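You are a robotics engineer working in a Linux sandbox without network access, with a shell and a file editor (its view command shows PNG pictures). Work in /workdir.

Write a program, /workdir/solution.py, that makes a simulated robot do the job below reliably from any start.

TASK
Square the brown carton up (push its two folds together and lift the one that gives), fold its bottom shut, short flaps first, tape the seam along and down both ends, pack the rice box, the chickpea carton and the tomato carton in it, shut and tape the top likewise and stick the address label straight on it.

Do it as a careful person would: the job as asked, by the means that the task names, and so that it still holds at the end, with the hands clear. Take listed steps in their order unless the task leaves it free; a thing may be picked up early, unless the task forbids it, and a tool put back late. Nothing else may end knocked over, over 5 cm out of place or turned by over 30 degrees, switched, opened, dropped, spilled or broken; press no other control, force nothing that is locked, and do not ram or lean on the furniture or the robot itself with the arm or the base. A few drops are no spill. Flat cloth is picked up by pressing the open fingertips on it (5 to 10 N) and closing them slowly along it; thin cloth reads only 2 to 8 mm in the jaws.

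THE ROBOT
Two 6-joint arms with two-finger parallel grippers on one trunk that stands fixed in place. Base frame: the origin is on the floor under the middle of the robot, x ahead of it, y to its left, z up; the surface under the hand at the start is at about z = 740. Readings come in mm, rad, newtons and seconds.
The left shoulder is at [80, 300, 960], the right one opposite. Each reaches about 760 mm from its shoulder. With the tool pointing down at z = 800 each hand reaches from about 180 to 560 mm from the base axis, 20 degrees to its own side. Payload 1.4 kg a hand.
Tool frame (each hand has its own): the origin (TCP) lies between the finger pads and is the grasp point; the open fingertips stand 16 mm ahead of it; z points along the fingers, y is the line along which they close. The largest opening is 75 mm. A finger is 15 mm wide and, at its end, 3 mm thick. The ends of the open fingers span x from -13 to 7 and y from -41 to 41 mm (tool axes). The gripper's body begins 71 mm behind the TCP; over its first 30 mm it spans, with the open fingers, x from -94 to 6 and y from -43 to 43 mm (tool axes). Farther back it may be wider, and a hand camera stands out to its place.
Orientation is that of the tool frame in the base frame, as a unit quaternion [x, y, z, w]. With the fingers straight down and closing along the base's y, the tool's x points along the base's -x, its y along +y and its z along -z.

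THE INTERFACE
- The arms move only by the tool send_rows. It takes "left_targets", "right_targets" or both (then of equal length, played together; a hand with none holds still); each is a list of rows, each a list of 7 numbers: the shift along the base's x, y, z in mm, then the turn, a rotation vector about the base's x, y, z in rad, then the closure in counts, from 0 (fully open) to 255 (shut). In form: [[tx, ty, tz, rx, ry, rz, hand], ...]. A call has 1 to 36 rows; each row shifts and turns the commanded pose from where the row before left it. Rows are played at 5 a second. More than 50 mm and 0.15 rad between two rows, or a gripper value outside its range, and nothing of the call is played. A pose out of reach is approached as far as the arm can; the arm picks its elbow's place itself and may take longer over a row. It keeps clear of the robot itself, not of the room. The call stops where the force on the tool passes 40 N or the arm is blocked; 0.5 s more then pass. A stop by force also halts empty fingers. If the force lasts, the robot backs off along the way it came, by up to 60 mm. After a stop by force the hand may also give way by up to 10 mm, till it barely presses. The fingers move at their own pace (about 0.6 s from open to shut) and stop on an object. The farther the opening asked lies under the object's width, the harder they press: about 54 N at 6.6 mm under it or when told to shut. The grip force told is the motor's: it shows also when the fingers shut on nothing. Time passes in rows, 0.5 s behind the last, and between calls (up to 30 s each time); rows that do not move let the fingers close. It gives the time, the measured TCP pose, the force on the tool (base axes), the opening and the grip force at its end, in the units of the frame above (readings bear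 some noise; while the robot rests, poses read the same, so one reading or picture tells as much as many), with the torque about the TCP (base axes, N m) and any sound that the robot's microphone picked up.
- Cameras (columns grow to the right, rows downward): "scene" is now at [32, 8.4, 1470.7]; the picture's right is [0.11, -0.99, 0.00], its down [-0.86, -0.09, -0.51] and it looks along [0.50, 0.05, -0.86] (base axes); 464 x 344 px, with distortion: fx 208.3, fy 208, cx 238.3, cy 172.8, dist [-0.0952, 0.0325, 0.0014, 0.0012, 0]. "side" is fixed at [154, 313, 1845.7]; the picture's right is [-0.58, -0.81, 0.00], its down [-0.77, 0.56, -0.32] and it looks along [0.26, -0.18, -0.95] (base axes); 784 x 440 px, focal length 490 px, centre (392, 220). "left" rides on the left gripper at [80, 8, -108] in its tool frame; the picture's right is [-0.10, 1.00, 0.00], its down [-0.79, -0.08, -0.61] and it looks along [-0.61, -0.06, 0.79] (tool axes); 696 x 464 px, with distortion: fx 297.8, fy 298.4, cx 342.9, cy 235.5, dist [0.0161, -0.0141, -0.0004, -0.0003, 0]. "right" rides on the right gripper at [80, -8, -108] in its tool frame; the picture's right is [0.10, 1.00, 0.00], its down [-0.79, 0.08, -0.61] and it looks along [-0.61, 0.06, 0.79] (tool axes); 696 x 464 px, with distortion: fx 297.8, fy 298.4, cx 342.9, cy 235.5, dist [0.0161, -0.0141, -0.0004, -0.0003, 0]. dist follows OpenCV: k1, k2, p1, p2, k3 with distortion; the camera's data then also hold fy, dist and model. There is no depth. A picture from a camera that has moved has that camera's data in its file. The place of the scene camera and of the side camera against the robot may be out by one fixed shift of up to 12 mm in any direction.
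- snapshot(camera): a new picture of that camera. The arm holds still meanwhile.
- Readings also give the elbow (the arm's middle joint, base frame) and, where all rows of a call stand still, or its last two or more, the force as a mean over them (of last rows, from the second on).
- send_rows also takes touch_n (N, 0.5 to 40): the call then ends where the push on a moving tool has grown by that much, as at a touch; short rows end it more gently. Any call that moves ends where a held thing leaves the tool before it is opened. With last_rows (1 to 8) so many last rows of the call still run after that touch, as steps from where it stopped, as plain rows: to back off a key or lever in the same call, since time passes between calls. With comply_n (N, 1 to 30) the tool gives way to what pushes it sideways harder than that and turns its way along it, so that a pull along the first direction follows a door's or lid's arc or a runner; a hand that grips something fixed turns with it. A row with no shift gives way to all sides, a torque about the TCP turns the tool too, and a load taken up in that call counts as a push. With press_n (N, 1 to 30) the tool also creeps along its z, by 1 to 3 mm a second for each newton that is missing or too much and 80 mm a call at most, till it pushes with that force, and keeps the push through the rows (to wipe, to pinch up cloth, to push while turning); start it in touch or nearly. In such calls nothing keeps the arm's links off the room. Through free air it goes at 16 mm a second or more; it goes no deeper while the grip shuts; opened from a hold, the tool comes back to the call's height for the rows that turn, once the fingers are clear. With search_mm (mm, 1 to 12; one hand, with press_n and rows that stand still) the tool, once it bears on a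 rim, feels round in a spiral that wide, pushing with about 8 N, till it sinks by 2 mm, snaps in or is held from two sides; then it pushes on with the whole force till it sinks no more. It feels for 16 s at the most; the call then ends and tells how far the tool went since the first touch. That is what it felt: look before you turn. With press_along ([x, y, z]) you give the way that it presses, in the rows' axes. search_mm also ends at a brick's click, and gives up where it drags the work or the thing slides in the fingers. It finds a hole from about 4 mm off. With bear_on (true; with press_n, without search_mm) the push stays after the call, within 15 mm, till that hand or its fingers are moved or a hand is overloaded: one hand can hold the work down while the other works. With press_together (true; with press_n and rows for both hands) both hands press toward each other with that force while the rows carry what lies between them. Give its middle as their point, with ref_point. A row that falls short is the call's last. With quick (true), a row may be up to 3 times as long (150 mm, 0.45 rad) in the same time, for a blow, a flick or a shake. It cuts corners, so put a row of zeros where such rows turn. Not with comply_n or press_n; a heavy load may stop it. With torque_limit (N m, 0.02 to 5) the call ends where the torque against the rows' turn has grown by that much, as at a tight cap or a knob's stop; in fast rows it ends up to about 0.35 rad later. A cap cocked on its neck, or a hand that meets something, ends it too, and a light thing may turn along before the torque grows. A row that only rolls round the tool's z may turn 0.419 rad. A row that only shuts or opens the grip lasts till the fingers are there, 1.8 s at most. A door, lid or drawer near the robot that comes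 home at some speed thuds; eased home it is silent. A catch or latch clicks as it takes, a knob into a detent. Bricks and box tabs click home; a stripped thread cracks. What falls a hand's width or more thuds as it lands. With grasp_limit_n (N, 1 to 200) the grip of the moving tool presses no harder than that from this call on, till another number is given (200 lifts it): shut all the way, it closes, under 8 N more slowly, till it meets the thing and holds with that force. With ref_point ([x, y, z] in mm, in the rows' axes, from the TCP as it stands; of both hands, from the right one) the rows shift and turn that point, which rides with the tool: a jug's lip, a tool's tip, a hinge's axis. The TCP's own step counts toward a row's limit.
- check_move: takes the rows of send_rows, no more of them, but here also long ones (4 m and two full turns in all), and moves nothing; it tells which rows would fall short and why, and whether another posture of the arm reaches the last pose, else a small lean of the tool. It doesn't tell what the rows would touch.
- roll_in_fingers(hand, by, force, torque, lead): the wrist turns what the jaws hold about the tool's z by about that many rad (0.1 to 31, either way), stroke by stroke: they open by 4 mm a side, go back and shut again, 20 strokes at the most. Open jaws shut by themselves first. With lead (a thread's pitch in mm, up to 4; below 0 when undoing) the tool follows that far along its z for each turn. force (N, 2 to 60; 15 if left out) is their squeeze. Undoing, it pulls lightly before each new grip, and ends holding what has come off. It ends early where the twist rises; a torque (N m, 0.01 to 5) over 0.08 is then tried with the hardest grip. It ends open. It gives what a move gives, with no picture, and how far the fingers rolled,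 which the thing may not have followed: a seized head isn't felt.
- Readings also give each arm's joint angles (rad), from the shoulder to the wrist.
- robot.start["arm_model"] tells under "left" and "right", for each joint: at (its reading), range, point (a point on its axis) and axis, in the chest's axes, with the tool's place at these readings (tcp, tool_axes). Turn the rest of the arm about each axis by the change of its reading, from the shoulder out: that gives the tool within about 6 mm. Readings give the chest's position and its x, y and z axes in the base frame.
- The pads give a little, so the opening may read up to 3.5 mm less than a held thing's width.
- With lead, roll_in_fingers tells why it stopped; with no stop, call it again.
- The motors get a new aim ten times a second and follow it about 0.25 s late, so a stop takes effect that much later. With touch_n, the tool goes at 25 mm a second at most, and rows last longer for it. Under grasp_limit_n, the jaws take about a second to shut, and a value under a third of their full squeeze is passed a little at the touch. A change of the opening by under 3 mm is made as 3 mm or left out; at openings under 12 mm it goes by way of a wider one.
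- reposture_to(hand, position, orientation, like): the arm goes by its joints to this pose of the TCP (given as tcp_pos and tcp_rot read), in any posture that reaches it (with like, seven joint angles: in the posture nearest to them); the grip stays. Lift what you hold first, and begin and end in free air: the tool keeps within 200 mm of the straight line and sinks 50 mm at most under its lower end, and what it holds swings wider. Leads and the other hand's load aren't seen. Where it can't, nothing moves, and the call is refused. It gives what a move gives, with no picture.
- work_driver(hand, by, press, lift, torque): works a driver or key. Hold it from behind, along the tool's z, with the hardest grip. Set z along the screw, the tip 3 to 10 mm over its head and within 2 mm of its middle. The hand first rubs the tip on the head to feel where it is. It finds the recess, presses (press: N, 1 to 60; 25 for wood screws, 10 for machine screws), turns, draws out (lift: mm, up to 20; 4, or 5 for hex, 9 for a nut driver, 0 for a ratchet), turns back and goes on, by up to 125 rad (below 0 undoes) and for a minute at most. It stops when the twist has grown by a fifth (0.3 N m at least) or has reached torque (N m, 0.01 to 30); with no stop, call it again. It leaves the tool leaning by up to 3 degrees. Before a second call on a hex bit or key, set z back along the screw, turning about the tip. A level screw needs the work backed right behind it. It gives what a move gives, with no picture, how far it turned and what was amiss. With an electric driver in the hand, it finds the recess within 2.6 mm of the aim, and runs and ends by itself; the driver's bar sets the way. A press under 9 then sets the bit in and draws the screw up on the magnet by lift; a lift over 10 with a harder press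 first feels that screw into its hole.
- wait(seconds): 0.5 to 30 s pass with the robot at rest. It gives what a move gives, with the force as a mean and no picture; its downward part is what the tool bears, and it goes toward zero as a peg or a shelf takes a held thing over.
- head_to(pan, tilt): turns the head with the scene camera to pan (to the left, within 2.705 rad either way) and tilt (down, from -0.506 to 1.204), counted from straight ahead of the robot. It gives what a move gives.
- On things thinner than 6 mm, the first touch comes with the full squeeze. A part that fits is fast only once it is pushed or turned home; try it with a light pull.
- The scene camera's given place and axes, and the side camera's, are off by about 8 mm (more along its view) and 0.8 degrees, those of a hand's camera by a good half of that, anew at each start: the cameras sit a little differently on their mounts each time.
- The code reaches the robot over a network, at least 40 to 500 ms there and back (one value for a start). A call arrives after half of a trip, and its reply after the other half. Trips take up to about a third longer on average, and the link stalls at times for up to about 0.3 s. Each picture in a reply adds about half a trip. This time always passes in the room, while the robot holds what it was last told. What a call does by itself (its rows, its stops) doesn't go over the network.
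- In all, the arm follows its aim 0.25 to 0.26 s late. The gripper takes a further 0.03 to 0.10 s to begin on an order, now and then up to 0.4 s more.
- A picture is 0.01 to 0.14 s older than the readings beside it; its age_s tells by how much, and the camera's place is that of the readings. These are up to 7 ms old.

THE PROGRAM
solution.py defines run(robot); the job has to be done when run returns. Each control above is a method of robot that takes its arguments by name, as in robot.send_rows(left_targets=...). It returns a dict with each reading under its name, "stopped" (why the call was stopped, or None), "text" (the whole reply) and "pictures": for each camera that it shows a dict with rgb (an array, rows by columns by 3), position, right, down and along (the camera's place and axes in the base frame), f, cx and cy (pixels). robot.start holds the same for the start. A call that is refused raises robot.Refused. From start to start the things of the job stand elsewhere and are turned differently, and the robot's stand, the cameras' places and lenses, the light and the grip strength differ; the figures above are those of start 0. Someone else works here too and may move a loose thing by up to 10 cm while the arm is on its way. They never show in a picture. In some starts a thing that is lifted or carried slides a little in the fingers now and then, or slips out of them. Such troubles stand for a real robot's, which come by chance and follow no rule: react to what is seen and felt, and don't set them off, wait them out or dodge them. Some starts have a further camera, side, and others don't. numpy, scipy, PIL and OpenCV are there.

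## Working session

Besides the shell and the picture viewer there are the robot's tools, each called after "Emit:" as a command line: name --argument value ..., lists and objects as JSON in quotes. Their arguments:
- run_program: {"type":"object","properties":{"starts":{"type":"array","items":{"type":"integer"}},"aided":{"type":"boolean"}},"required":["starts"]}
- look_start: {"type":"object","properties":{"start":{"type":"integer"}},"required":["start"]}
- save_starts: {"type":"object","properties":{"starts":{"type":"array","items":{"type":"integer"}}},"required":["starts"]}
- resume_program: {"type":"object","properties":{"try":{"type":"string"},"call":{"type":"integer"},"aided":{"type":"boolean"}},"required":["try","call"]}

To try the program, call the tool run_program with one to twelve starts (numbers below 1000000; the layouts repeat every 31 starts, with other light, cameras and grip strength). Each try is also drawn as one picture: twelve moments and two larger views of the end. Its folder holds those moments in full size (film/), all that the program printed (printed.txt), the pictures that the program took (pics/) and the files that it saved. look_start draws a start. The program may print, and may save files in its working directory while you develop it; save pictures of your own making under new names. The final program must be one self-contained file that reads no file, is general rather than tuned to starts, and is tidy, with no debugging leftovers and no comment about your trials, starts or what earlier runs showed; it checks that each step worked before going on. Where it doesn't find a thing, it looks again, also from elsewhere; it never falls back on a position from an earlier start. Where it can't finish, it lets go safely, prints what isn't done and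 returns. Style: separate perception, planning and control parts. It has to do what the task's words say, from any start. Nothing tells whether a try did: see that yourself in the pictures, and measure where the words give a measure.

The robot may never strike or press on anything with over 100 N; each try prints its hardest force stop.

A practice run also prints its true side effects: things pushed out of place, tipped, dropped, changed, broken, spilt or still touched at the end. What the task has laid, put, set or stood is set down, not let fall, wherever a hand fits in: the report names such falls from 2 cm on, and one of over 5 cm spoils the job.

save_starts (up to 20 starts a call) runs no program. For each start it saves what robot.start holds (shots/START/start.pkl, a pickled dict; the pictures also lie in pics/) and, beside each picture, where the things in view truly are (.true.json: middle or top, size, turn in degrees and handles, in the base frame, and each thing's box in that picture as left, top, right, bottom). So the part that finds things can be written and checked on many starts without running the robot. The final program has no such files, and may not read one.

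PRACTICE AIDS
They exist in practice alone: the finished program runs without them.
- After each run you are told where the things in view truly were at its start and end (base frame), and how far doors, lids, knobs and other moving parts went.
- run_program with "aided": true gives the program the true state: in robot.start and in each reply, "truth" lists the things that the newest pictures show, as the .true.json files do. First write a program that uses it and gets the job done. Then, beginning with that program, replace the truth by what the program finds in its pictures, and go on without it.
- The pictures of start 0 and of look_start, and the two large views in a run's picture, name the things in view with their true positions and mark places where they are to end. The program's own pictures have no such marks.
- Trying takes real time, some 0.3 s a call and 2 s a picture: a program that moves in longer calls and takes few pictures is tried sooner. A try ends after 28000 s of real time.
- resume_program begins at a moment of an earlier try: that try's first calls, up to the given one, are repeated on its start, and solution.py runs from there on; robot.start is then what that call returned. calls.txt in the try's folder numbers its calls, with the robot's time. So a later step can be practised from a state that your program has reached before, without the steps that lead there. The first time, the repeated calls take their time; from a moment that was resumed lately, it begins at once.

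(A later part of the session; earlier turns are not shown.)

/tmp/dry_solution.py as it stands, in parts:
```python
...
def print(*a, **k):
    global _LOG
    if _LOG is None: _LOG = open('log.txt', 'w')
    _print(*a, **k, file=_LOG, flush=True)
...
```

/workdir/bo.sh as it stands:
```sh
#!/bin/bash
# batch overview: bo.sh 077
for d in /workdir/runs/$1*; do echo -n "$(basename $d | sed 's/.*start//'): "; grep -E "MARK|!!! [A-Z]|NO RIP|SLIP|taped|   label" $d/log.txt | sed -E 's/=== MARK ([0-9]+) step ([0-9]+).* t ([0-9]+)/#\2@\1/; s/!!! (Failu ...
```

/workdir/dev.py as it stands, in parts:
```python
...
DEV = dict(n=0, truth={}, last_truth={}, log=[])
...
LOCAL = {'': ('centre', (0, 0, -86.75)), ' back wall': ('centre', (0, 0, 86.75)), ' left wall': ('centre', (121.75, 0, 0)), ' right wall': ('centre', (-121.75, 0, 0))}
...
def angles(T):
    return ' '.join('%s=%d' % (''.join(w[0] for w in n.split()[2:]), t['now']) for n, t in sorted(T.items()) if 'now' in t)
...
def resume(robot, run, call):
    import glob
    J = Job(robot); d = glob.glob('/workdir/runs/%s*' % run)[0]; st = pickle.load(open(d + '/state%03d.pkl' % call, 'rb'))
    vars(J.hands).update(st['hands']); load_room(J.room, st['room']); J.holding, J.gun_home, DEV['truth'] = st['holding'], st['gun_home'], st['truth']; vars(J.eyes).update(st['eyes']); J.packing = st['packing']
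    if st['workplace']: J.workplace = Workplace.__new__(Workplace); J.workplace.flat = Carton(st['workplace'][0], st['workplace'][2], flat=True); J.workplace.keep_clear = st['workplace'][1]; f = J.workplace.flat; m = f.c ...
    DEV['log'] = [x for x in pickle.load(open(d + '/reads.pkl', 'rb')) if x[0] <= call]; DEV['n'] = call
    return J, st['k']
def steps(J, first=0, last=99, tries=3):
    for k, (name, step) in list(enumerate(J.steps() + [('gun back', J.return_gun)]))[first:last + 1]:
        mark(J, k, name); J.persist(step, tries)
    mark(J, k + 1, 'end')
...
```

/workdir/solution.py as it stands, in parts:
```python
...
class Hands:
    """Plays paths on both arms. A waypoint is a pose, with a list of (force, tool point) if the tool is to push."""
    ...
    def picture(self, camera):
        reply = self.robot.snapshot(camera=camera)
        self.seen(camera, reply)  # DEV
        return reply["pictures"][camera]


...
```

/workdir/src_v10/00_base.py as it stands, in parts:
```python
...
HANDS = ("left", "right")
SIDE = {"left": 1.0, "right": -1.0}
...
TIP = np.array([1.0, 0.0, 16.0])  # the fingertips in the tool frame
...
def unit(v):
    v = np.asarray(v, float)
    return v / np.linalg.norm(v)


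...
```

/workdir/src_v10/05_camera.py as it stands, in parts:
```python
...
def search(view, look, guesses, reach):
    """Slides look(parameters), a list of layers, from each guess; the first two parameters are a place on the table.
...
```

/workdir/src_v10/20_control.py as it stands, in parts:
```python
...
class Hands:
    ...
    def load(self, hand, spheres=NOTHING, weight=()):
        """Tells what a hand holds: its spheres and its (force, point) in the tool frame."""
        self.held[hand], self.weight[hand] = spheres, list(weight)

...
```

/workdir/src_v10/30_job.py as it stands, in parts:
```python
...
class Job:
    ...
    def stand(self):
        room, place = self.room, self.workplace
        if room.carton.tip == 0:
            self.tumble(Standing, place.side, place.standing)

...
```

```bash
cd /workdir; ./bo.sh 081 | cut -c1-330; diff <(cat src_v9/15_plans.py) src/15_plans.py
```

```text
227: #3@82  SLIP ('the carton has left the hands')  SLIP ('the carton has left the hands')  SLIP ('the carton has left the hands')  SLIP ('the carton has left the hands')  SLIP ('the carton has left the hands')  SLIP ('the carton has left the hands') 
228: #3@78  SLIP ('the carton has left the hands')  SLIP ('the carton has left the hands') #4@119  SLIP ('the carton has left the hands') ('no way found for standing') ('no way found for standing') ('no way found for standing') 
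229: #3@71  SLIP ('the carton has left the hands')  SLIP ('the carton has left the hands')  SLIP ('the carton has left the hands')  SLIP ('the carton has left the hands')  SLIP ('the carton has left the hands')  SLIP ('the carton has left the hands') 
231: #3@68  SLIP ('the carton has left the hands')  SLIP ('the carton has left the hands')  SLIP ('the carton has left the hands') #4@110 ('no way found for standing') ('no way found for standing') ('no way found for standing') 
232: #1@6 ('the right hand lost what it held') #2@46 ('a fingertip slipped over its fold') #3@109  SLIP ('the carton has left the hands')  SLIP ('the carton has left the hands') #4@150 ('no way found for standing') ('no way found for standing') ('no way found for standing') 
233: #3@68  SLIP ('the carton has left the hands')  SLIP ('the carton has left the hands')  SLIP ('the carton has left the hands')  SLIP ('the carton has left the hands')  SLIP ('the carton has left the hands') ('the carton has not followed') 
234: #3@68  SLIP ('the carton has left the hands')  SLIP ('the carton has left the hands')  SLIP ('the carton has left the hands') #4@136 ('no way found for standing') ('no way found for standing') ('no way found for standing') 
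236: #3@71  SLIP ('the carton has left the hands')  SLIP ('the carton has left the hands')  SLIP ('the carton has left the hands')  SLIP ('the carton has left the hands')  SLIP ('the carton has left the hands')  SLIP ('the carton has left the hands') 
237: #3@71  SLIP ('the carton has left the hands')  SLIP ('the carton has left the hands')  SLIP ('the carton has left the hands') ('the carton is not to be seen') ('the carton is not to be seen') 
249: #3@68  SLIP ('the carton has left the hands')  SLIP ('the carton has left the hands')  SLIP ('the carton has left the hands')  SLIP ('the carton has left the hands')  SLIP ('the carton has left the hands')  SLIP ('the carton has left the hands') 
255: #3@68  SLIP ('the carton has left the hands')  SLIP ('the carton has left the hands')  SLIP ('the carton has left the hands')  SLIP ('the carton has left the hands')  SLIP ('the carton has left the hands')  SLIP ('the carton has left the hands') 
261: #3@82  SLIP ('the carton has left the hands')  SLIP ('the carton has left the hands') #4@124  SLIP ('the carton has left the hands') ('no way found for standing') ('no way found for standing') ('no way found for standing') 
155c155
<             if gap < min(10, clearance(lying, others)) or top[0] + shift[0] < room.edge + 90:
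---
>             if gap < min(10, clearance(lying, others)) or top[0] + shift[0] < min(top[0] - 1, room.edge + 90):
268c268,269
<         self.overhang, self.ends = start.overhang(150), (pose(*marks[0]), pose(*marks[-1]))
---
>         askew = 30 * abs(np.sin(np.radians(start.skew))) * (start.tip == 90)
>         self.overhang, self.ends = {"left": askew, "right": askew + start.overhang(150)}, (pose(*marks[0]), pose(*marks[-1]))
279c280
<         return self.OUTSIDE + self.overhang * (hand == "right")
---
>         return self.OUTSIDE + self.overhang[hand]
293c294,295
<     def __init__(self, room, goal):
---
>     def __init__(self, room, goal, slant=0.0):
>         """slant: how much less the hands are turned against the goal than the carton is."""
294a297
>         start = start.but(psi=start.psi + np.clip(goal.psi - start.psi, -slant, slant), skew=abs(start.skew) + 1.5 * slant)
295a299,300
>         holds = list(itertools.product(range(85, 125, 5), (14, 22)) if goal.tip > start.tip else
>                      itertools.product(range(40, 140, 10), (14, 24, 34, 44)))
297,298c302
<         def score(choice):
<             pitch, spot, splay = choice[0], vec(0, 0, choice[1]), choice[2]
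---
>         def hold(hand, pitch, splay):
300,304c304,305
<             self.follow(start, goal, spot[1:], [(k, (c.centre + c.axes @ spot)[2] - TABLE + 20, c.tip - start.tip)
<                                                 for k, c in zip(np.linspace(0, 1, len(cartons)), cartons)])
<             for h in HANDS:
<                 self.tools[h] = frame_zx(-SIDE[h] * EX + back * np.tan(np.radians(splay)), -back)
<             return min(min(0.5, fitness(h, self.sweep(h), self.opening, boxes)) for h in HANDS) - spot[2] / 400 - (splay - 14) / 100
---
>             self.tools[hand] = frame_zx(-SIDE[hand] * EX + back * np.tan(np.radians(splay)), -back)
>             return min(0.75, fitness(hand, self.sweep(hand), self.opening, boxes)) - (splay - 14) / 150 - abs(pitch - 90) / 400
306,307c307,312
<         score(self.choose(itertools.product(range(85, 125, 5), (0, 20, 40), (14,)) if goal.tip > start.tip else
<                           itertools.product(range(90, 130, 10), (0,), (14, 20, 26, 32)), score))
---
>         def score(spot):
>             self.follow(start, goal, (0, spot), [(k, (c.centre + c.axes[:, 2] * spot)[2] - TABLE + 20, c.tip - start.tip)
>                                                  for k, c in zip(np.linspace(0, 1, len(cartons)), cartons)])
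>             return min([hold(h, *max(holds, key=lambda choice: hold(h, *choice))) for h in HANDS]) - spot / 400
> 
>         score(self.choose((0, 20, 40) if start.tip == 0 else (0,), score))
312,314c317,318
<     The limp carton they only draw along the table."""
<     SPOTS = {90: (16, 0), 180: (-13, -30), 270: (-10, 0), 360: (-13, 30)}
<     LIMP_SPOTS = {0: (15, -40), 90: (0, -45)}
---
>     The limp carton on its side they only draw along the table."""
>     SPOTS = {0: (15, -40), 90: (16, 0), 180: (-13, -30), 270: (-10, 0), 360: (-13, 30)}
322c326
<         spot = (self.LIMP_SPOTS if start.limp else self.SPOTS)[start.tip]
---
>         spot = self.SPOTS[start.tip]
336,337c340,342
<     """Open fingers take the limp carton if they can reach it."""
<     return fittest((kind(room, goal) for kind in [Standing] * goal.limp + [Carrying]), 0.1)
---
>     """The limp carton needs open fingers, unless it lies on its side where they cannot reach it."""
>     plans = (Standing(room, goal, slant) for slant in (0, 9, 18)) if goal.limp else ()
>     return fittest(itertools.chain(plans, [Carrying(room, goal)] if goal.tip == 0 or not goal.limp else ()), 0.1)
377c382
<     """A closed fingertip takes a short flap through these angles."""
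---
>     """The fingertips take a short flap through these angles."""
383c388
<     """Closed fingertips fold both short flaps in, from the first angle to the last."""
---
>     """The fingertips fold both short flaps in, from the first angle to the last; open, they keep the limp carton square."""
386a392
>         self.opening = 54.0 * room.carton.limp
389c395
<         self.fit = min(fitness(hand, self.paths[hand], 0, room.boxes("carton")) for hand in HANDS)
---
>         self.fit = min(fitness(hand, self.paths[hand], self.opening, room.boxes("carton")) for hand in HANDS)
504c510
<     ALONG, ACROSS, TILT = -33.0, 42.0, 13.0
---
>     ALONG, ACROSS, TILT = -47.0, 42.0, 13.0
524c530
<                                             (cls.ALONG, 0.5, 70, pitch / 2), (cls.ALONG, 1, 45, 0), (cls.ALONG, 1, 0, 0)):
---
>                                             (-33, 0.5, 70, pitch / 2), (-35, 1, 45, 0), (cls.ALONG, 1, 0, 0)):
```

```bash
cd /workdir; sed -n 236,400p src/15_plans.py; grep -n -A22 "step 3" runs/081_start249/log.txt | cut -c1-250; grep -n -A22 "step 3" runs/079_start220/log.txt | cut -c1-250
```

```text
    def span(self, angle):
        return np.linalg.norm(self.fold("left", angle) - self.fold("right", angle))

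    def bending(self, drift, angle, force, back=0.0):
        """A waypoint at which the right fingertips bend the walls past square, so that they stay square."""
        p, R = self.at("right", angle)
        return p + drift + self.spoke(angle) * back, R, [(-(self.spoke(angle) + EZ) / 2 * force, TIP)]

    def sweep(self, hand):
        return [raised(self.outside(hand), 60), self.outside(hand)] + \
               [self.at(hand, a) for a in (0, 30, 60, 90) + (() if hand == "left" else (self.BEYOND,))]


# ---- the carton between both hands

class Clamping(Plan):
    """A way of holding the carton between both hands by its end walls, and the poses of the line between them."""
    OUTSIDE = 26.0
    SLACK = 9.0  # the hands come no closer than by this while they hold it

    def follow(self, start, goal, spot, marks):
        """Takes a spot (y, z) of the carton through marks: the share of the travel, the height and the hands' turn."""
        first, last = (c.centre + c.axes @ vec(0, *spot) - EZ * TABLE for c in (start, goal))

        def pose(share, height, angle):
            return (vec(*(first + (last - first) * share)[:2], TABLE + height),
                    turn(EZ, start.psi + (goal.psi - start.psi) * min(share, 1)) @ turn(EX, angle))

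        marks = np.array([(0, first[2], 0), *marks, (1, last[2], marks[-1][2])])
        travel = start.distance(start.but(xy=start.centre + last - first, psi=goal.psi))
        counts = [int(np.ceil(step.max() / 14)) or 6 for step in np.abs(np.diff(marks, axis=0)) * vec(travel, 1, 2.5)]
        askew = 30 * abs(np.sin(np.radians(start.skew))) * (start.tip == 90)
        self.overhang, self.ends = {"left": askew, "right": askew + start.overhang(150)}, (pose(*marks[0]), pose(*marks[-1]))
        self.way = [pose(*mark) for a, b, n in zip(marks, marks[1:], counts) for mark in np.linspace(a, b, n + 1)[1:]][:-1]

    @property
    def paths(self):
        return {hand: [self.at(hand, self.ends[0], gap) for gap in (self.gap(hand) + 12, 8)] for hand in HANDS}

    def at(self, hand, pose, outside=0.0):
        return compose(pose, tool_at(self.tools[hand], EX * SIDE[hand] * (Carton.END + outside)))

    def gap(self, hand):
        return self.OUTSIDE + self.overhang[hand]

    def sweep(self, hand):
        return [self.at(hand, pose) for pose in self.way[::3]] + \
               [self.at(hand, self.ends[0], self.gap(hand)), self.at(hand, self.ends[1], self.OUTSIDE)]

    def spheres(self):
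        return np.vstack([spheres_at(hand, self.sweep(hand), self.opening).reshape(-1, 4) for hand in HANDS])


class Standing(Clamping):
    """Open fingers, flat on the end walls, keep the limp carton square while they carry it or stand it bottom up."""
    opening, force, SLACK = 60.0, 10.0, 17.0

    def __init__(self, room, goal, slant=0.0):
        """slant: how much less the hands are turned against the goal than the carton is."""
        start, boxes, self.tools = room.carton, room.boxes("carton"), {}
        start = start.but(psi=start.psi + np.clip(goal.psi - start.psi, -slant, slant), skew=abs(start.skew) + 1.5 * slant)
        cartons = [start.but(tip=tip) for tip in np.linspace(start.tip, goal.tip, 7 if goal.tip > start.tip else 2)]
        holds = list(itertools.product(range(85, 125, 5), (14, 22)) if goal.tip > start.tip else
                     itertools.product(range(40, 140, 10), (14, 24, 34, 44)))

        def hold(hand, pitch, splay):
            back = turn(EX, pitch + start.tip) @ EZ
            self.tools[hand] = frame_zx(-SIDE[hand] * EX + back * np.tan(np.radians(splay)), -back)
            return min(0.75, fitness(hand, self.sweep(hand), self.opening, boxes)) - (splay - 14) / 150 - abs(pitch - 90) / 400

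        def score(spot):
            self.follow(start, goal, (0, spot), [(k, (c.centre + c.axes[:, 2] * spot)[2] - TABLE + 20, c.tip - start.tip)
                                                 for k, c in zip(np.linspace(0, 1, len(cartons)), cartons)])
            return min([hold(h, *max(holds, key=lambda choice: hold(h, *choice))) for h in HANDS]) - spot / 400

        score(self.choose((0, 20, 40) if start.tip == 0 else (0,), score))


class Carrying(Clamping):
    """Closed fingertips carry the carton, or let it swing a quarter turn, by a spot from which it hangs as it is to rest.
    The limp carton on its side they only draw along the table."""
    SPOTS = {0: (15, -40), 90: (16, 0), 180: (-13, -30), 270: (-10, 0), 360: (-13, 30)}
    TUMBLES = {(90, 180): ((0, -60), [(0.1, 165, 20), (0.35, 200, 45), (0.45, 217, 55), (0.8, 192, 55), (1.2, 176, 55)]),
               (180, 270): ((-36, 30), [(1, 100, 35), (1, 126, 60), (1, 126, 60)]),
               (360, 270): ((-36, -30), [(1, 100, -35), (1, 126, -60), (1, 126, -60)])}

    def __init__(self, room, goal):
        start, boxes, self.tools = room.carton, room.boxes("carton"), {}
        self.force = 4.0 if start.limp else 7.5 if all(name in room.poses for name in ITEMS) else 10.0
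        spot = self.SPOTS[start.tip]
        height = (start.centre + start.axes @ vec(0, *spot))[2] - TABLE + (5 if start.limp else 14)
        self.follow(start, goal, *self.TUMBLES.get((start.tip, goal.tip), (spot, [(0, height, 0), (1, height, 0)])))
        for hand in HANDS:
            def score(choice):
                lean, swing = choice
                self.tools[hand] = turn(EZ, swing) @ turn(EX, -lean) @ frame(-EZ - EX * SIDE[hand] * np.tan(np.radians(50)), EX)
                return fitness(hand, self.sweep(hand), 0, boxes) - abs(lean - 30) / 1000 - abs(swing) / 200

            swings = (0, -20, 20) if abs(start.psi - goal.psi) > 20 else (0,)
            score(self.choose(itertools.product(range(-20, 110, 10), swings), score))


def carrying(room, goal):
    """The limp carton needs open fingers, unless it lies on its side where they cannot reach it."""
    plans = (Standing(room, goal, slant) for slant in (0, 9, 18)) if goal.limp else ()
    return fittest(itertools.chain(plans, [Carrying(room, goal)] if goal.tip == 0 or not goal.limp else ()), 0.1)


class Workplace(Plan):
    """A place where the flat carton can be squared and stood up, and the spheres that have to be free for that."""
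    PLACES = [((x, y), psi) for y, psi in ((0, 90), (25, 95), (55, 100), (-20, 90)) for x in (472, 455, 440, 420, 400, 380)]
    ZONE = Box((480, -70, TABLE + 22), (300, 540, 44)).spheres()  # stays free for the squared carton

    def __init__(self, room, xy, psi):
        side = self.side = Carton(xy, psi, skew=18)
        self.flat = side.but(xy=side.centre - side.left * Squaring.OUTSIDE, flat=True)
        self.standing = Carton((min(xy[0], max(435, room.edge + 92)), xy[1]), psi, tip=90)
        room = room.imagined(room.carton, GUN, *ITEMS)
        plans = Squaring(room.imagined(self.flat)), Standing(room.imagined(side), self.standing)
        lane = np.vstack([between(room.carton, self.flat, k).box.spheres() for k in (0, 0.5, 1)])
        feeder = [part.moved(room.poses[FEEDER]) for part in FEEDER_PARTS]
        self.fit = min(plans[0].fit, 1.3 * plans[1].fit, Creasing(room.imagined(self.standing), (-22, 90, 170)).fit,
                       clearance(lane, feeder) / 15 + 0.5, (xy[0] - room.edge - 70) / 20)
        sweeps = [spheres_at(hand, plans[0].sweep(hand), 0).reshape(-1, 4) for hand in HANDS] + [plans[1].spheres()]
        self.keep_clear = np.vstack([self.ZONE, lane, np.vstack(sweeps) + vec(0, 0, 0, 10)])


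class Turning(Plan):
    """Where the carton stands bottom up, lies on its side and stands upright when it is turned over in two quarters."""
    PLACES = [(x, y) for y in (0, -30, -60, -90) for x in (455, 475, 435, 495, 515, 535)]

    def __init__(self, room, xy):
        x, y = xy
        self.side = room.carton.but(xy=xy, psi=90, tip=180)
        self.first = self.side.but(xy=(max(x - 45, room.edge + 80), y), tip=90)
        self.upright = self.side.but(xy=(x - 15, y), tip=270)
        self.fit = (x - room.edge - 140) / 20
        for start, goal in ((self.first, self.side), (self.side, self.upright), (room.carton, self.first)):
            if self.fit > 0:
                self.fit = min(self.fit, Carrying(room.imagined(start), goal).fit)


# ---- flaps

def short_flap_path(hand, carton, angles, across=0.0):
    """The fingertips take a short flap through these angles."""
    return [tool_at(along_seam(hand, carton, np.interp(angle, (40, 100, 145, 175, 186), (60, 40, 22, 4, -5)), 10 - across / 5),
                    carton.on_short_flap(SIDE[hand], angle, across, 60)) for angle in angles]


class Creasing(Plan):
    """The fingertips fold both short flaps in, from the first angle to the last; open, they keep the limp carton square."""
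    HOME = (170, 186)  # folded right against the wall, a flap springs back to level

    def __init__(self, room, angles, right_across=0.0):
        self.opening = 54.0 * room.carton.limp
        self.paths = {"left": short_flap_path("left", room.carton, angles),
                      "right": short_flap_path("right", room.carton, angles, right_across)}
        self.fit = min(fitness(hand, self.paths[hand], self.opening, room.boxes("carton")) for hand in HANDS)


class Spreading(Plan):
    """Closed fingertips bend both short flaps outward."""

107:=== MARK 68 step 3 stand it bottom up t 148
108-    plan Standing 0.57
109- 69 t155.0 | l [472 192 869] e[-0.3 -1.1 1.5] r[0 0 0] F[1 0 0] o60.0 
110- 70 t158.5 | r [452 -193 869] e[1.3 -1.1 -0.2] r[0 0 0] F[1 1 0] o60.2 
111- 71 picture scene
112-   moved=False tip 0 [467.4  14.6] 86.9 skew 12  (5043 0.80 0.96) (5044 0.80 0.96) ERR [ 3.6 25.5] 0.2 miss 29 bbf=0 btf=0 bw=104 lbf=0 ltf=0 lw=75 rbf=0 rtf=0 rw=75
113- 72 t161.1 | l [471 162 869] e[-0.8 0.3 -1.7] r[0 0 0] F[0 0 0] o60.0 | r [455 -131 869] e[-1.  0.5 1.6] r[0 0 0] F[0 -1 0] o60.2 
114- 73 t163.2 | l [474 153 867] e[0. 0. 0.] r[0 0 0] F[1 10 1] o60.0 | r [459 -121 871] e[0. 0. 0.] r[0 0 0] F[-1 -10  0] o60.2 
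115- 74 t164.9 | l [476 153 896] e[0. 0. 0.] r[0 0 0] F[2 10 -2] o60.0 | r [461 -122 898] e[0. 0. 0.] r[0 0 0] F[-1 -11 -1] o60.2 
116- 75 t166.4 | l [474 149 928] e[0. 0. 0.] r[0 0 0] F[0 9 0] o60.0 | r [464 -126 931] e[0. 0. 0.] r[0 0 0] F[-1 -9 -1] o60.2 
117- 76 t168.1 | l [472 144 944] e[0. 0. 0.] r[0 0 0] F[0 7 0] o60.0 | r [464 -126 947] e[0. 0. 0.] r[0 0 0] F[0 -7 0] o60.2 
118- 77 t169.6 | l [466 131 938] e[0. 0. 0.] r[0 0 0] F[-1 -1 1] o60.0 | r [466 -121 943] e[0. 0. 0.] r[0 0 0] F[0 0 0] o60.1 
119-   SLIP [244.6 244.6 244.5 240.3 221.7]
120- 78 t171.7 | l [466 206 938] e[-0.3 0.8 2.8] r[0 0 0] F[-1 -1 0] o60.0 | r [466 -196 943] e[-0.7 -1.1 0.2] r[0 0 0] F[0 1 0] o60.2 
121- 79 picture scene
122-     faces 0 1.18 0.01 0.01
123-     faces 90 1.2 0.0 -0.01
124-   C=0 tip 0 [380.7 -17.7] 92.4 skew 12  (6230 0.79 0.96) (5753 0.70 0.65) ERR [ 1.6 27.7] -0.0 miss 30 bbf=0 btf=0 bw=104 lbf=0 ltf=0 lw=75 rbf=0 rtf=0 rw=75
125- 80 t176.5 | l [135 565 990] e[2.7 -1.3 -3.5] r[0 0 0] F[0 0 0] o60.0 
126- 81 t180.8 | r [135 -565 990] e[1.5 0.1 -3.8] r[0 0 0] F[1 0 -1] o60.2 
127- 82 picture scene
128-     faces 0 1.24 0.0 0.01
129-     faces 90 1.22 -0.0 -0.0
126:=== MARK 82 step 3 stand it bottom up t 162
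127-    plan Standing 0.37
128- 83 t169.8 | l [478 202 829] e[-0.5 -0.9 1.1] r[0 0 0] F[0 0 0] o60.2 
129- 84 t173.5 | r [473 -185 829] e[1.5 0. 1.1] r[0 0 0] F[1 0 0] o60.2 
130- 85 picture scene
131-   moved=False tip 0 [478.2  24.7] 89.3 skew 12  (4559 0.76 0.93) (4559 0.76 0.93) ERR [ 0.8 19.5] -0.3 miss 22 bbf=0 btf=0 bw=104 fbf=0 ftf=0 lbf=0 ltf=0 lw=75 rbf=0 rw=75
132- 86 t175.8 | l [478 172 829] e[-0.4 1.1 1.8] r[0 0 0] F[0 0 1] o60.2 | r [474 -123 829] e[-1.2 0. -0.2] r[0 0 0] F[0 -1 0] o60.2 
133- 87 t177.8 | l [478 161 831] e[0. 0. 0.] r[0 0 0] F[0 10 0] o60.2 | r [472 -111 830] e[0. 0. 0.] r[0 0 0] F[0 -11  0] o60.1 
134- 88 t179.2 | l [480 159 858] e[0. 0. 0.] r[0 0 0] F[1 10 -1] o60.3 | r [468 -112 859] e[0. 0. 0.] r[0 0 0] F[-1 -10 -2] o60.2 
135- 89 t180.8 | l [471 154 895] e[0. 0. 0.] r[0 0 0] F[2 13 -3] o60.2 | r [459 -117 899] e[0. 0. 0.] r[0 0 0] F[-1 -13  0] o60.2 
136- 90 t182.3 | l [460 149 918] e[0. 0. 0.] r[0 0 0] F[0 11 -2] o60.2 | r [454 -123 925] e[0. 0. 0.] r[0 0 0] F[0 -11 -2] o60.2 
137- 91 t183.7 | l [451 143 921] e[0. 0. 0.] r[0 0 0] F[0 10 -1] o60.2 | r [448 -129 928] e[0. 0. 0.] r[0 0 0] F[-2 -10  0] o60.2 
138- 92 t185.1 | l [444 138 903] e[0. 0. 0.] r[0 0 0] F[-1 13 -1] o60.1 | r [442 -135 908] e[0. 0. 0.] r[0 0 0] F[-2 -12  1] o60.2 
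139- 93 t186.5 | l [442 136 878] e[0. 0. 0.] r[0 0 0] F[1 10 0] o60.1 | r [442 -136 886] e[0. 0. 0.] r[0 0 0] F[-2 -10  3] o60.3 
140- 94 t187.6 | l [442 136 875] e[0. 0. 0.] r[0 0 0] F[0 12 -2] o60.1 | r [443 -136 886] e[0. 0. 0.] r[0 0 0] F[-1 -10  4] o60.3 
141-   spans [241 240 240 240 241 241 241 241]
142- 95 t189.8 | l [436 177 878] e[-2.3 -5.4 -0.1] r[-1 1 -1] F[-1 0 0] o60.2 | r [436 -177 878] e[-5.  4.7 -9.4] r[-3 0 2] F[0 1 0] o60.2 
143- 96 picture scene
144-     faces 90 0.76 0.0 -0.01
145-     faces 0 0.7 0.0 -0.0
146-   C=0 tip 90 [437.   -3.8] 87.4 skew -2  (5551 0.82 0.85) (5434 0.91 0.64) ERR [ 1.4 -0.8] -1.3 miss 1 bbf=0 btf=1 bw=89 fbf=0 ftf=0 lbf=0 ltf=0 lw=90 rbf=0 rw=90
147-=== MARK 96 step 4 fold the short bottom flaps t 190
148-    plan Creasing 1.0
```

```bash
cd /workdir; python3 - <<'P'
import glob,re
for d in sorted(glob.glob('runs/07[4-9]*')+glob.glob('runs/08*')):
    try: t=open(d+'/log.txt').read()
    except: continue
    m=re.search(r'step 3 stand.*?(?==== MARK|\Z)',t,re.S)
    if not m: continue
    s=m.group(0); out=[]
    for part in s.split('plan Standing')[1:]:
        z=re.search(r'\| l \[\s*(-?\d+)\s+(-?\d+)\s+(\d+)\]',part); sp=re.search(r'(SLIP|spans) \[(.*?)\]',part); sk=re.search(r'moved.*?skew (-?\d+).*? lw=(\d+)',part)
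        if z and sp: out.append('%s z%s lw%s %s'%(part.split()[0],z.group(3),sk and sk.group(2),sp.group(1)+'%d'%len(sp.group(2).split())))
    print(d[5:],' | '.join(out))
P
```

```text
075_start157 0.41 z830 lw74 spans8
075_start160 0.43 z830 lw73 spans8
076_start200 0.39 z830 lw73 SLIP6
076_start201 0.48 z830 lw73 spans8
076_start202 0.38 z850 lw78 spans8
076_start203 0.43 z830 lw67 spans8
076_start204 0.33 z870 lw74 spans8
076_start205 0.43 z850 lw74 spans8
076_start206 -6.22 z853 lw28 SLIP2
076_start207 0.39 z850 lw73 spans8
077_start208 0.48 z830 lw74 spans8
077_start209 0.48 z830 lw76 spans8
077_start210 0.45 z829 lw76 spans8
077_start211 0.44 z830 lw74 spans8
077_start212 0.48 z830 lw74 spans8
077_start213 0.43 z850 lw75 spans8
077_start214 0.48 z830 lw74 SLIP5 | 0.39 z850 lw64 SLIP5
077_start215 0.48 z830 lw75 spans8
077_start216 0.24 z870 lw79 spans8
077_start217 0.34 z830 lw75 spans8
079_start219 0.48 z830 lw76 spans8
079_start220 0.37 z829 lw75 spans8
079_start221 0.39 z830 lw74 spans8
079_start222 0.43 z830 lw76 spans8
079_start223 0.45 z830 lw75 spans8
079_start224 0.48 z830 lw74 spans8
079_start225 0.48 z830 lw74 spans8
079_start226 0.48 z830 lw74 SLIP5 | 0.44 z830 lw69 spans8
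079_start235 0.33 z870 lw77 spans8
079_start238 0.43 z830 lw74 spans8
080_start238 0.43 z830 lw74 spans8
081_start227 0.6 z850 lw76 SLIP5 | 0.51 z830 lw76 SLIP4 | 0.58 z850 lw76 SLIP4 | 0.63 z830 lw76 SLIP5 | 0.6 z850 lw76 SLIP5 | 0.6 z831 lw76 spans5 | 0.61 z850 lw76 SLIP5
081_start228 0.66 z829 lw74 SLIP5 | 0.61 z830 lw67 spans5 | 0.67 z829 lw74 SLIP5
081_start229 0.61 z850 lw75 SLIP5 | 0.61 z830 lw74 spans6 | 0.61 z850 lw75 SLIP5 | 0.53 z870 lw64 spans5 | 0.61 z849 lw38 spans5 | 0.56 z851 lw45 spans5 | 0.55 z870 lw42 SLIP4 | 0.51 z871 lw70 spans5 | 0.61 z850 lw74 SLIP5 | 0.53 z870 lw66 spans5 | 0.61 z850 lw74 SLIP4 | 0.53 z870 lw68 spans5 | 0.66 z830 lw74 SLIP5
081_start231 0.45 z852 lw76 SLIP3 | 0.47 z870 lw76 SLIP4 | 0.27 z868 lw72 SLIP5
081_start232 0.67 z829 lw76 SLIP5 | 0.53 z870 lw66 spans5 | 0.67 z829 lw76 SLIP5
081_start233 0.6 z831 lw77 SLIP4 | 0.6 z830 lw77 SLIP4 | 0.6 z830 lw77 SLIP4 | 0.6 z830 lw77 SLIP4 | 0.56 z830 lw77 spans5 | 0.65 z830 lw77 SLIP5 | 0.51 z871 lw65 spans5 | 0.65 z830 lw77 spans8
081_start234 0.61 z850 lw77 SLIP5 | 0.53 z870 lw74 spans5 | 0.67 z829 lw77 SLIP5 | 0.53 z852 lw61 spans6 | 0.67 z829 lw77 SLIP5
081_start236 0.13 z850 lw76 SLIP5 | 0.63 z830 lw76 SLIP4 | 0.56 z850 lw76 spans5 | 0.66 z830 lw76 SLIP5 | 0.65 z830 lw76 SLIP5 | 0.61 z830 lw76 spans5 | 0.61 z850 lw76 SLIP5 | 0.56 z850 lw76 spans5 | 0.61 z850 lw76 SLIP5
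081_start237 0.53 z851 lw47 spans7 | 0.51 z871 lw34 SLIP2 | 0.52 z851 lw38 SLIP2 | 0.52 z851 lw38 SLIP2
081_start249 0.57 z869 lw75 SLIP5 | 0.51 z870 lw75 spans5 | 0.62 z849 lw75 SLIP5 | 0.53 z870 lw75 spans5 | 0.59 z849 lw75 SLIP5 | 0.53 z870 lw75 spans5 | 0.62 z849 lw75 SLIP5 | 0.53 z870 lw75 spans5 | 0.62 z849 lw75 SLIP5 | 0.48 z871 lw75 spans7 | 0.61 z849 lw75 SLIP5
081_start255 0.37 z871 lw75 SLIP4 | 0.65 z830 lw73 SLIP4 | 0.65 z830 lw75 SLIP4 | 0.61 z850 lw74 SLIP5 | 0.61 z850 lw67 SLIP5 | 0.53 z870 lw65 spans5 | 0.28 z871 lw75 SLIP4
081_start261 0.67 z829 lw75 SLIP5 | 0.61 z831 lw61 spans6 | 0.67 z829 lw75 SLIP5
```

```bash
cd /workdir; cat lib.py | head -30; grep -n "TIP\b" src/00_base.py src/10_shapes.py | head; cat > t83.py <<'P'
from lib import *
import re,sys
for run in sys.argv[1:]:
    d='runs/'+run; t=open(d+'/log.txt').read()
    a=int(re.search(r'MARK (\d+) step 3',t).group(1))
    R=[x for x in pickle.load(open(d+'/reads.pkl','rb')) if a<x[0]<a+13]
    print(run)
    for n,o,aim,cl in R[2:]:
        P={h:(np.array(o[h+'_tcp_pos']),Rot.from_quat(o[h+'_tcp_rot']).as_matrix()) for h in HANDS}
        tip={h:P[h][0]+P[h][1]@TIP for h in HANDS}; line=unit(tip['left']-tip['right'])
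        s=''
        for h in HANDS:
            Rm=P[h][1]; l=Rm.T@(line*-SIDE[h])
            s+=' | %s splay %.1f roll %.1f pitch %.0f j %s'%(h[0],np.degrees(np.arctan2(l[0],l[2])),np.degrees(np.arcsin(l[1])),np.degrees(np.arctan2(Rm[2,0],Rm[0,0])),np.degrees(o[h+'_joint angles'])[3:].round().astype(int))
        print(n,'span %.1f'%np.linalg.norm(tip['left']-tip['right']),(tip['left']-tip['right']).round().astype(int),s)
P
python3 t83.py 081_start249 081_start228 079_start220 079_start226 079_start224
```

```text
import glob,pickle,json,sys,os
for f in sorted(glob.glob('/workdir/src/*.py')): exec(compile(open(f).read(),f,'exec'))
from tools_mont import mont
np.set_printoptions(precision=1,suppress=True,linewidth=200)
def start(i): return pickle.load(open(f'/workdir/shots/{i}/start.pkl','rb'))
def truth(i):
    T={}
    for f in glob.glob(f'/workdir/shots/{i}/pics/*.true.json'):
        for t in json.load(open(f))['things']: T[t['name']]=t
    return T
def rundir(run): return sorted(glob.glob('/workdir/runs/*'))[-1] if run=='last' else glob.glob('/workdir/runs/%s*'%run)[0]
def pic(run,n): return pickle.load(open(glob.glob(rundir(run)+'/p%03d_*.pkl'%n)[0],'rb'))
def plots(series,cols=3,w=330,h=230,out='/workdir/v/a.png'):
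    """series: list of (title, [(x,y),...])"""
    rows=(len(series)+cols-1)//cols; im=np.full((rows*h,cols*w,3),255,np.uint8)
    C=[(200,0,0),(0,0,220),(0,150,0),(0,140,220),(150,0,150),(0,0,0)]
    for k,(t,xs) in enumerate(series):
        X=np.concatenate([x for x,y in xs]);Y=np.concatenate([y for x,y in xs]); x0,x1,y0,y1=X.min(),X.max()+1e-9,Y.min(),Y.max()+1e-9
        ox,oy=(k%cols)*w,(k//cols)*h
        P=lambda x,y:(int(ox+10+(x-x0)/(x1-x0)*(w-20)),int(oy+h-10-(y-y0)/(y1-y0)*(h-35)))
        cv2.rectangle(im,P(x0,y0),P(x1,y1),(180,180,180))
        if x0<0<x1: cv2.line(im,P(0,y0),P(0,y1),(200,200,200))
        if y0<0<y1: cv2.line(im,P(x0,0),P(x1,0),(200,200,200))
        for j,(x,y) in enumerate(xs):
            for u,v in zip(x,y): cv2.circle(im,P(u,v),2,C[j%6],-1)
        cv2.putText(im,'%s x[%.3g,%.3g] y[%.3g,%.3g]'%(t,x0,x1,y0,y1),(ox+5,oy+15),0,0.42,(0,0,0))
    cv2.imwrite(out,im)
def true_room(T):
    room=Room()
    for n in ITEMS:
src/00_base.py:14:TIP = np.array([1.0, 0.0, 16.0])  # the fingertips in the tool frame
src/10_shapes.py:52:def tool_at(R, point, local=TIP):
081_start249
72 span 262.8 [ 14 262  -3]  | l splay 21.8 roll -0.9 pitch 175 j [118 -74  14  87] | r splay 21.5 roll -0.4 pitch 170 j [128 -78  25  90]
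73 span 244.6 [ 14 244  -4]  | l splay 23.9 roll -0.7 pitch 175 j [119 -76  17  88] | r splay 22.2 roll -0.7 pitch 170 j [127 -78  27  92]
74 span 244.6 [ 14 244  -2]  | l splay 24.8 roll -0.1 pitch 170 j [120 -63  18  87] | r splay 23.0 roll -0.3 pitch 164 j [129 -69  28  93]
75 span 244.5 [  9 244  -2]  | l splay 24.3 roll -0.2 pitch 150 j [118 -27  20  84] | r splay 23.8 roll -0.4 pitch 145 j [124 -34  27  94]
76 span 240.3 [  8 240  -3]  | l splay 24.4 roll 0.1 pitch 132 j [111   2  21  83] | r splay 22.1 roll -0.1 pitch 125 j [116  -4  24  94]
77 span 221.7 [  0 222  -5]  | l splay 22.9 roll -1.0 pitch 110 j [104  23  22  87] | r splay 20.6 roll -1.0 pitch 105 j [105  21  22  95]
78 span 373.5 [  1 374  -2]  | l splay 21.8 roll -0.4 pitch 110 j [89 58 21 58] | r splay 21.6 roll -0.8 pitch 105 j [92 55 21 66]
80 span 818.4 [-328  749   33]  | l splay 103.8 roll -39.4 pitch -132 j [108  61  90   1] | r splay 30.9 roll -23.0 pitch 105 j [92 55 21 66]
081_start228
82 span 264.9 [ 11 265  -2]  | l splay 23.2 roll 0.1 pitch 169 j [117 -74  16  87] | r splay 20.5 roll -0.3 pitch 165 j [122 -76  22  91]
83 span 239.4 [  9 239  -3]  | l splay 23.8 roll -0.2 pitch 170 j [117 -76  19  88] | r splay 21.6 roll -0.8 pitch 165 j [122 -78  25  92]
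84 span 239.2 [  9 239  -2]  | l splay 24.7 roll 0.2 pitch 165 j [120 -67  20  88] | r splay 22.5 roll -0.4 pitch 160 j [125 -68  26  92]
85 span 239.5 [  6 239  -1]  | l splay 24.4 roll 0.5 pitch 145 j [121 -32  21  86] | r splay 24.3 roll -0.4 pitch 140 j [126 -37  26  94]
86 span 231.2 [  4 231  -2]  | l splay 23.4 roll 0.3 pitch 125 j [117  -2  22  87] | r splay 23.0 roll -0.2 pitch 120 j [120  -5  24  94]
87 span 207.2 [  1 207  -1]  | l splay 22.0 roll -0.0 pitch 105 j [113  18  22  92] | r splay 22.5 roll -0.3 pitch 100 j [113  18  23  97]
88 span 351.4 [  2 351  -3]  | l splay 22.6 roll 0.0 pitch 104 j [100  51  22  63] | r splay 21.7 roll -0.3 pitch 100 j [101  51  22  68]
90 span 800.8 [-301  740   53]  | l splay 102.1 roll -37.9 pitch -132 j [107  61  90   0] | r splay 30.3 roll -21.4 pitch 100 j [101  51  22  68]
079_start220
86 span 264.1 [  4 264   2]  | l splay 13.7 roll 0.8 pitch 160 j [107 -41   8  75] | r splay 13.7 roll 0.7 pitch 160 j [111 -63  15  91]
87 span 240.9 [  5 241   1]  | l splay 14.4 roll 0.7 pitch 160 j [108 -51   9  82] | r splay 13.3 roll 0.4 pitch 160 j [111 -66  17  93]
88 span 239.5 [ 12 239  -1]  | l splay 17.6 roll 0.9 pitch 156 j [110 -40  11  81] | r splay 11.4 roll 0.6 pitch 155 j [114 -59  16  95]
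89 span 239.8 [ 12 239  -5]  | l splay 18.5 roll 1.1 pitch 136 j [109  -8  13  78] | r splay 10.2 roll 0.7 pitch 135 j [116 -32  14  97]
90 span 240.0 [  7 240  -7]  | l splay 17.7 roll 1.0 pitch 116 j [106  17  14  80] | r splay 10.9 roll 0.2 pitch 115 j [112   0  14  95]
91 span 240.9 [  3 241  -7]  | l splay 16.8 roll 1.3 pitch 96 j [102  36  15  84] | r splay 11.4 roll -0.0 pitch 95 j [106  28  13  92]
92 span 241.1 [  2 241  -6]  | l splay 15.6 roll 1.6 pitch 76 j [98 51 15 88] | r splay 11.7 roll 0.2 pitch 75 j [99 51 13 88]
93 span 240.9 [  0 241  -9]  | l splay 16.1 roll 1.6 pitch 71 j [97 52 14 89] | r splay 9.2 roll 0.3 pitch 70 j [97 54 12 87]
94 span 240.8 [ -1 241 -12]  | l splay 16.5 roll 1.5 pitch 71 j [97 51 14 89] | r splay 7.8 roll 0.2 pitch 69 j [97 54 11 87]
079_start226
76 span 267.9 [  4 268   3]  | l splay 12.5 roll 1.1 pitch 151 j [102 -16   7  64] | r splay 14.3 roll 0.3 pitch 150 j [111 -55  15  94]
77 span 254.2 [  4 254   3]  | l splay 12.5 roll 0.9 pitch 151 j [104 -23   8  70] | r splay 14.0 roll -0.0 pitch 150 j [111 -57  16  96]
78 span 253.2 [  6 253  -5]  | l splay 16.3 roll -1.2 pitch 146 j [105 -14  11  70] | r splay 13.4 roll -1.4 pitch 144 j [114 -48  16  97]
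79 span 253.3 [  1 253  -8]  | l splay 17.1 roll -1.4 pitch 126 j [104  13  13  71] | r splay 13.1 roll -2.0 pitch 125 j [114 -17  15  96]
80 span 248.8 [ -3 249  -5]  | l splay 15.8 roll -1.5 pitch 105 j [100  37  14  74] | r splay 13.6 roll -2.1 pitch 105 j [109  12  14  94]
81 span 229.4 [  0 229   1]  | l splay 13.5 roll -0.6 pitch 85 j [97 51 14 82] | r splay 14.8 roll -0.7 pitch 85 j [105  34  14  96]
82 span 377.4 [  0 377  -5]  | l splay 15.4 roll -0.5 pitch 87 j [83 85 20 50] | r splay 13.0 roll -0.8 pitch 85 j [87 78 17 56]
84 span 816.1 [-312  752   58]  | l splay 100.8 roll -36.0 pitch -129 j [105  63  90   2] | r splay 16.3 roll -23.6 pitch 85 j [87 78 17 56]
079_start224
86 span 262.5 [ -2 263   1]  | l splay 13.8 roll 0.4 pitch 150 j [122 -40  10  75] | r splay 13.5 roll 0.2 pitch 150 j [122 -56  13  88]
87 span 240.1 [ -2 240   1]  | l splay 13.8 roll 0.5 pitch 150 j [123 -50  11  83] | r splay 13.7 roll -0.1 pitch 150 j [122 -61  14  93]
88 span 239.2 [  1 239  -3]  | l splay 16.0 roll 0.2 pitch 145 j [124 -40  12  83] | r splay 12.4 roll -0.3 pitch 145 j [124 -50  14  93]
89 span 239.3 [  2 239  -5]  | l splay 17.2 roll 0.4 pitch 125 j [121  -7  14  83] | r splay 11.9 roll -0.4 pitch 125 j [122 -20  14  93]
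90 span 239.8 [  2 240  -8]  | l splay 17.3 roll 0.5 pitch 106 j [113  21  15  83] | r splay 11.1 roll -0.3 pitch 105 j [116  12  13  92]
91 span 239.7 [ -1 240  -9]  | l splay 17.3 roll 0.8 pitch 86 j [107  42  15  85] | r splay 10.8 roll -0.4 pitch 85 j [109  37  13  91]
92 span 239.2 [ -4 239 -10]  | l splay 17.4 roll 0.4 pitch 66 j [100  59  16  87] | r splay 9.9 roll -0.6 pitch 65 j [101  57  13  90]
93 span 239.2 [ -3 239  -8]  | l splay 16.9 roll 0.7 pitch 61 j [98 61 15 87] | r splay 10.0 roll -0.5 pitch 60 j [100  59  13  90]
94 span 239.4 [ -4 239  -7]  | l splay 16.6 roll 0.4 pitch 61 j [98 60 15 87] | r splay 10.0 roll -0.8 pitch 60 j [99 58 12 90]
```

```bash
cd /workdir; cat > e_x.py <<'P'
def rigid(T):
    A,B=[],[]
    for n,(key,loc) in LOCAL.items():
        t=T.get('brown carton'+n)
        if t: A.append(np.array(loc,float)); B.append(np.array(t[key]))
    A,B=np.array(A),np.array(B); R=Rot.align_vectors(B-B.mean(0),A-A.mean(0))[0].as_matrix(); p=B.mean(0)-R@A.mean(0)
    return p,R,np.abs(p+A@R.T-B).max(),len(A)
def tilt(s,part):
    s.picture('scene'); T=DEV['last_truth']; p,R,m,n=rigid(T)
    print('     carton',p,'tip %.0f yaw %.0f roll %.0f'%(np.degrees(np.arctan2(R[2,1],R[2,2])),np.degrees(np.arctan2(R[1,0],R[0,0])),np.degrees(np.arcsin(R[2,0]))),'want %.0f'%np.degrees(np.arctan2(part[-1][1][2,1],part[-1][1][2,2])),'h',part[-1][0][2].round(),'miss %.0f'%m,n,[R.T@(s.tip(h)-p) for h in HANDS],angles(T))
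Hands.tilt=tilt
def exp(robot):
    J,k=resume(robot,'081_start228',78)
    steps(J,3,3,0.5)
P
cat src/*.py dev.py e_x.py > solution.py; python3 -m py_compile solution.py; grep -n "^ *7[0-9] \|MARK" runs/081_start228/log.txt | head -20 | cut -c1-100; sed -n 70,82p runs/081_start228/calls.txt | cut -c1-120
```

```text
1:=== MARK 0 step 0 find the things t 0
16:=== MARK 6 step 1 make room t 9
57:=== MARK 34 step 2 square the carton t 71
108: 70 t136.7 | l [462 125 752] e[6.4 8.2 -1.3] r[3 -1 1] F[-2 7 1] o0.0 | r [466 -247 868] e[-0.9 
110: 71 t139.5 | l [462 130 749] e[5.4 2.5 0.9] r[1 -1 1] F[-1 2 -1] o0.0 | r [466 -131 913] e[-1.6 
112: 72 t142.2 | r [467 -101 899] e[-1.9 12.8 17.5] r[6 0 0] F[0 1 8] o4.6 
113: 73 t143.6 | l [467 173 809] e[2.5 -4.1 5.5] r[-1 -1 0] F[-1 -1 0] o0.0 
114: 74 t148.0 | l [135 565 990] e[3.8 -0.4 -2.9] r[0 0 0] F[1 0 -1] o0.0 
115: 75 t151.1 | r [466 -9 856] e[-1.8 5.5 10.8] r[3 1 0] F[0 -4 6] o4.1 
116: 76 t154.3 | r [466 -109 935] e[-2.  4.8 -1.3] r[1 0 0] F[1 0 0] o4.1 
117: 77 t155.7 | r [466 -169 965] e[-0.5 3.7 -1.3] r[1 0 -1] F[-2 1 -1] o4.1 
118: 78 picture scene
121:=== MARK 78 step 3 stand it bottom up t 156
123: 79 t164.2 | l [468 189 829] e[-4.6 -0.3 4.5] r[0 -1 0] F[-1 0 2] o60.2 
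189:=== MARK 119 step 4 fold the short bottom flaps t 240
70 136.7 s send_rows
71 139.5 s send_rows
72 142.2 s send_rows
73 143.6 s send_rows
74 148.0 s send_rows
75 151.1 s send_rows
76 154.3 s send_rows
77 155.7 s send_rows
78 155.8 s snapshot
79 164.2 s send_rows
80 168.3 s send_rows
81 168.4 s snapshot
82 170.4 s send_rows
```

Emit:
resume_program --try "081_start228" --call 78 --aided true

```text
start 228: the program ran to its end; ended at 191 s after 19 calls; force stops 0; side effects: none; picture: runs/082_start228/film.png
truly, at the start (base frame, mm): brown carton middle [470.0, 98.0, 742.0], turned -111.0 degrees; rice box middle [381.0, 443.0, 760.0], turned -113.0 degrees; brown carton inside top [428.0, 114.0, 828.0], turned -111.0 degrees; chickpea carton middle [451.0, 305.0, 761.0], turned -19.0 degrees; tomato carton middle [362.0, -436.0, 759.0], turned -179.0 degrees; address label middle [592.0, 394.0, 815.0], turned -65.0 degrees; brown carton back bottom flap middle [322.0, -28.0, 752.0], turned to 0.0 degrees (shut 90.0, open 0.0); brown carton right bottom flap middle [313.0, -62.0, 745.0], turned to -0.0 degrees (shut 90.0, open 0.0); brown carton back wall middle [410.0, -61.0, 752.0], turned to 178.0 degrees (shut 90.0, open 0.0); brown carton left bottom flap middle [398.0, 163.0, 749.0], turned to 0.0 degrees (shut 90.0, open 0.0); brown carton front bottom flap middle [382.0, 131.0, 742.0], turned to 0.0 degrees (shut 90.0, open 0.0); brown carton back top flap middle [498.0, -94.0, 752.0], turned to 0.0 degrees (shut 90.0, open 0.0); brown carton left wall middle [482.0, 131.0, 749.0], turned to 2.0 degrees (shut 90.0, open 0.0); brown carton front top flap middle [557.0, 66.0, 742.0], turned to 0.0 degrees (shut 90.0, open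 0.0); brown carton left top flap middle [566.0, 100.0, 749.0], turned to 0.0 degrees (shut 90.0, open 0.0); red tape gun middle [493.0, -269.0, 769.0], turned -7.0 degrees
truly, at the end (base frame, mm): brown carton middle [404.0, 2.0, 876.0], turned -57.0 degrees; rice box middle [381.0, 443.0, 760.0], turned -113.0 degrees; brown carton inside top [476.0, 50.0, 921.0], turned -57.0 degrees; chickpea carton middle [522.0, 539.0, 761.0], turned -13.0 degrees; tomato carton middle [362.0, -436.0, 759.0], turned -179.0 degrees; address label middle [592.0, 394.0, 815.0], turned -65.0 degrees; red tape gun middle [454.0, -613.0, 769.0], turned 32.0 degrees
truly, parts that move: brown carton back bottom flap turns from 90 (shut) to 0 (open) degrees: 0 at the start, 0 to 0 on the way, 0 at the end; brown carton right bottom flap turns from 90 (shut) to 0 (open) degrees: -0 at the start, -0 to -0 on the way, -0 at the end; brown carton back wall turns from 90 (shut) to 0 (open) degrees: 178 at the start, 45 to 178 on the way, 123 at the end; brown carton left bottom flap turns from 90 (shut) to 0 (open) degrees: 0 at the start, 0 to 0 on the way, 0 at the end; brown carton front bottom flap turns from 90 (shut) to 0 (open) degrees: 0 at the start, 0 to 0.1 on the way, 0.1 at the end; brown carton back top flap turns from 90 (shut) to 0 (open) degrees: 0 at the start, 0 to 0 on the way, -0 at the end; brown carton left wall turns from 90 (shut) to 0 (open) degrees: 2 at the start, 2 to 135 on the way, 57 at the end; brown carton front top flap turns from 90 (shut) to 0 (open) degrees: 0 at the start, 0 to 1.4 on the way, 0.9 at the end
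```

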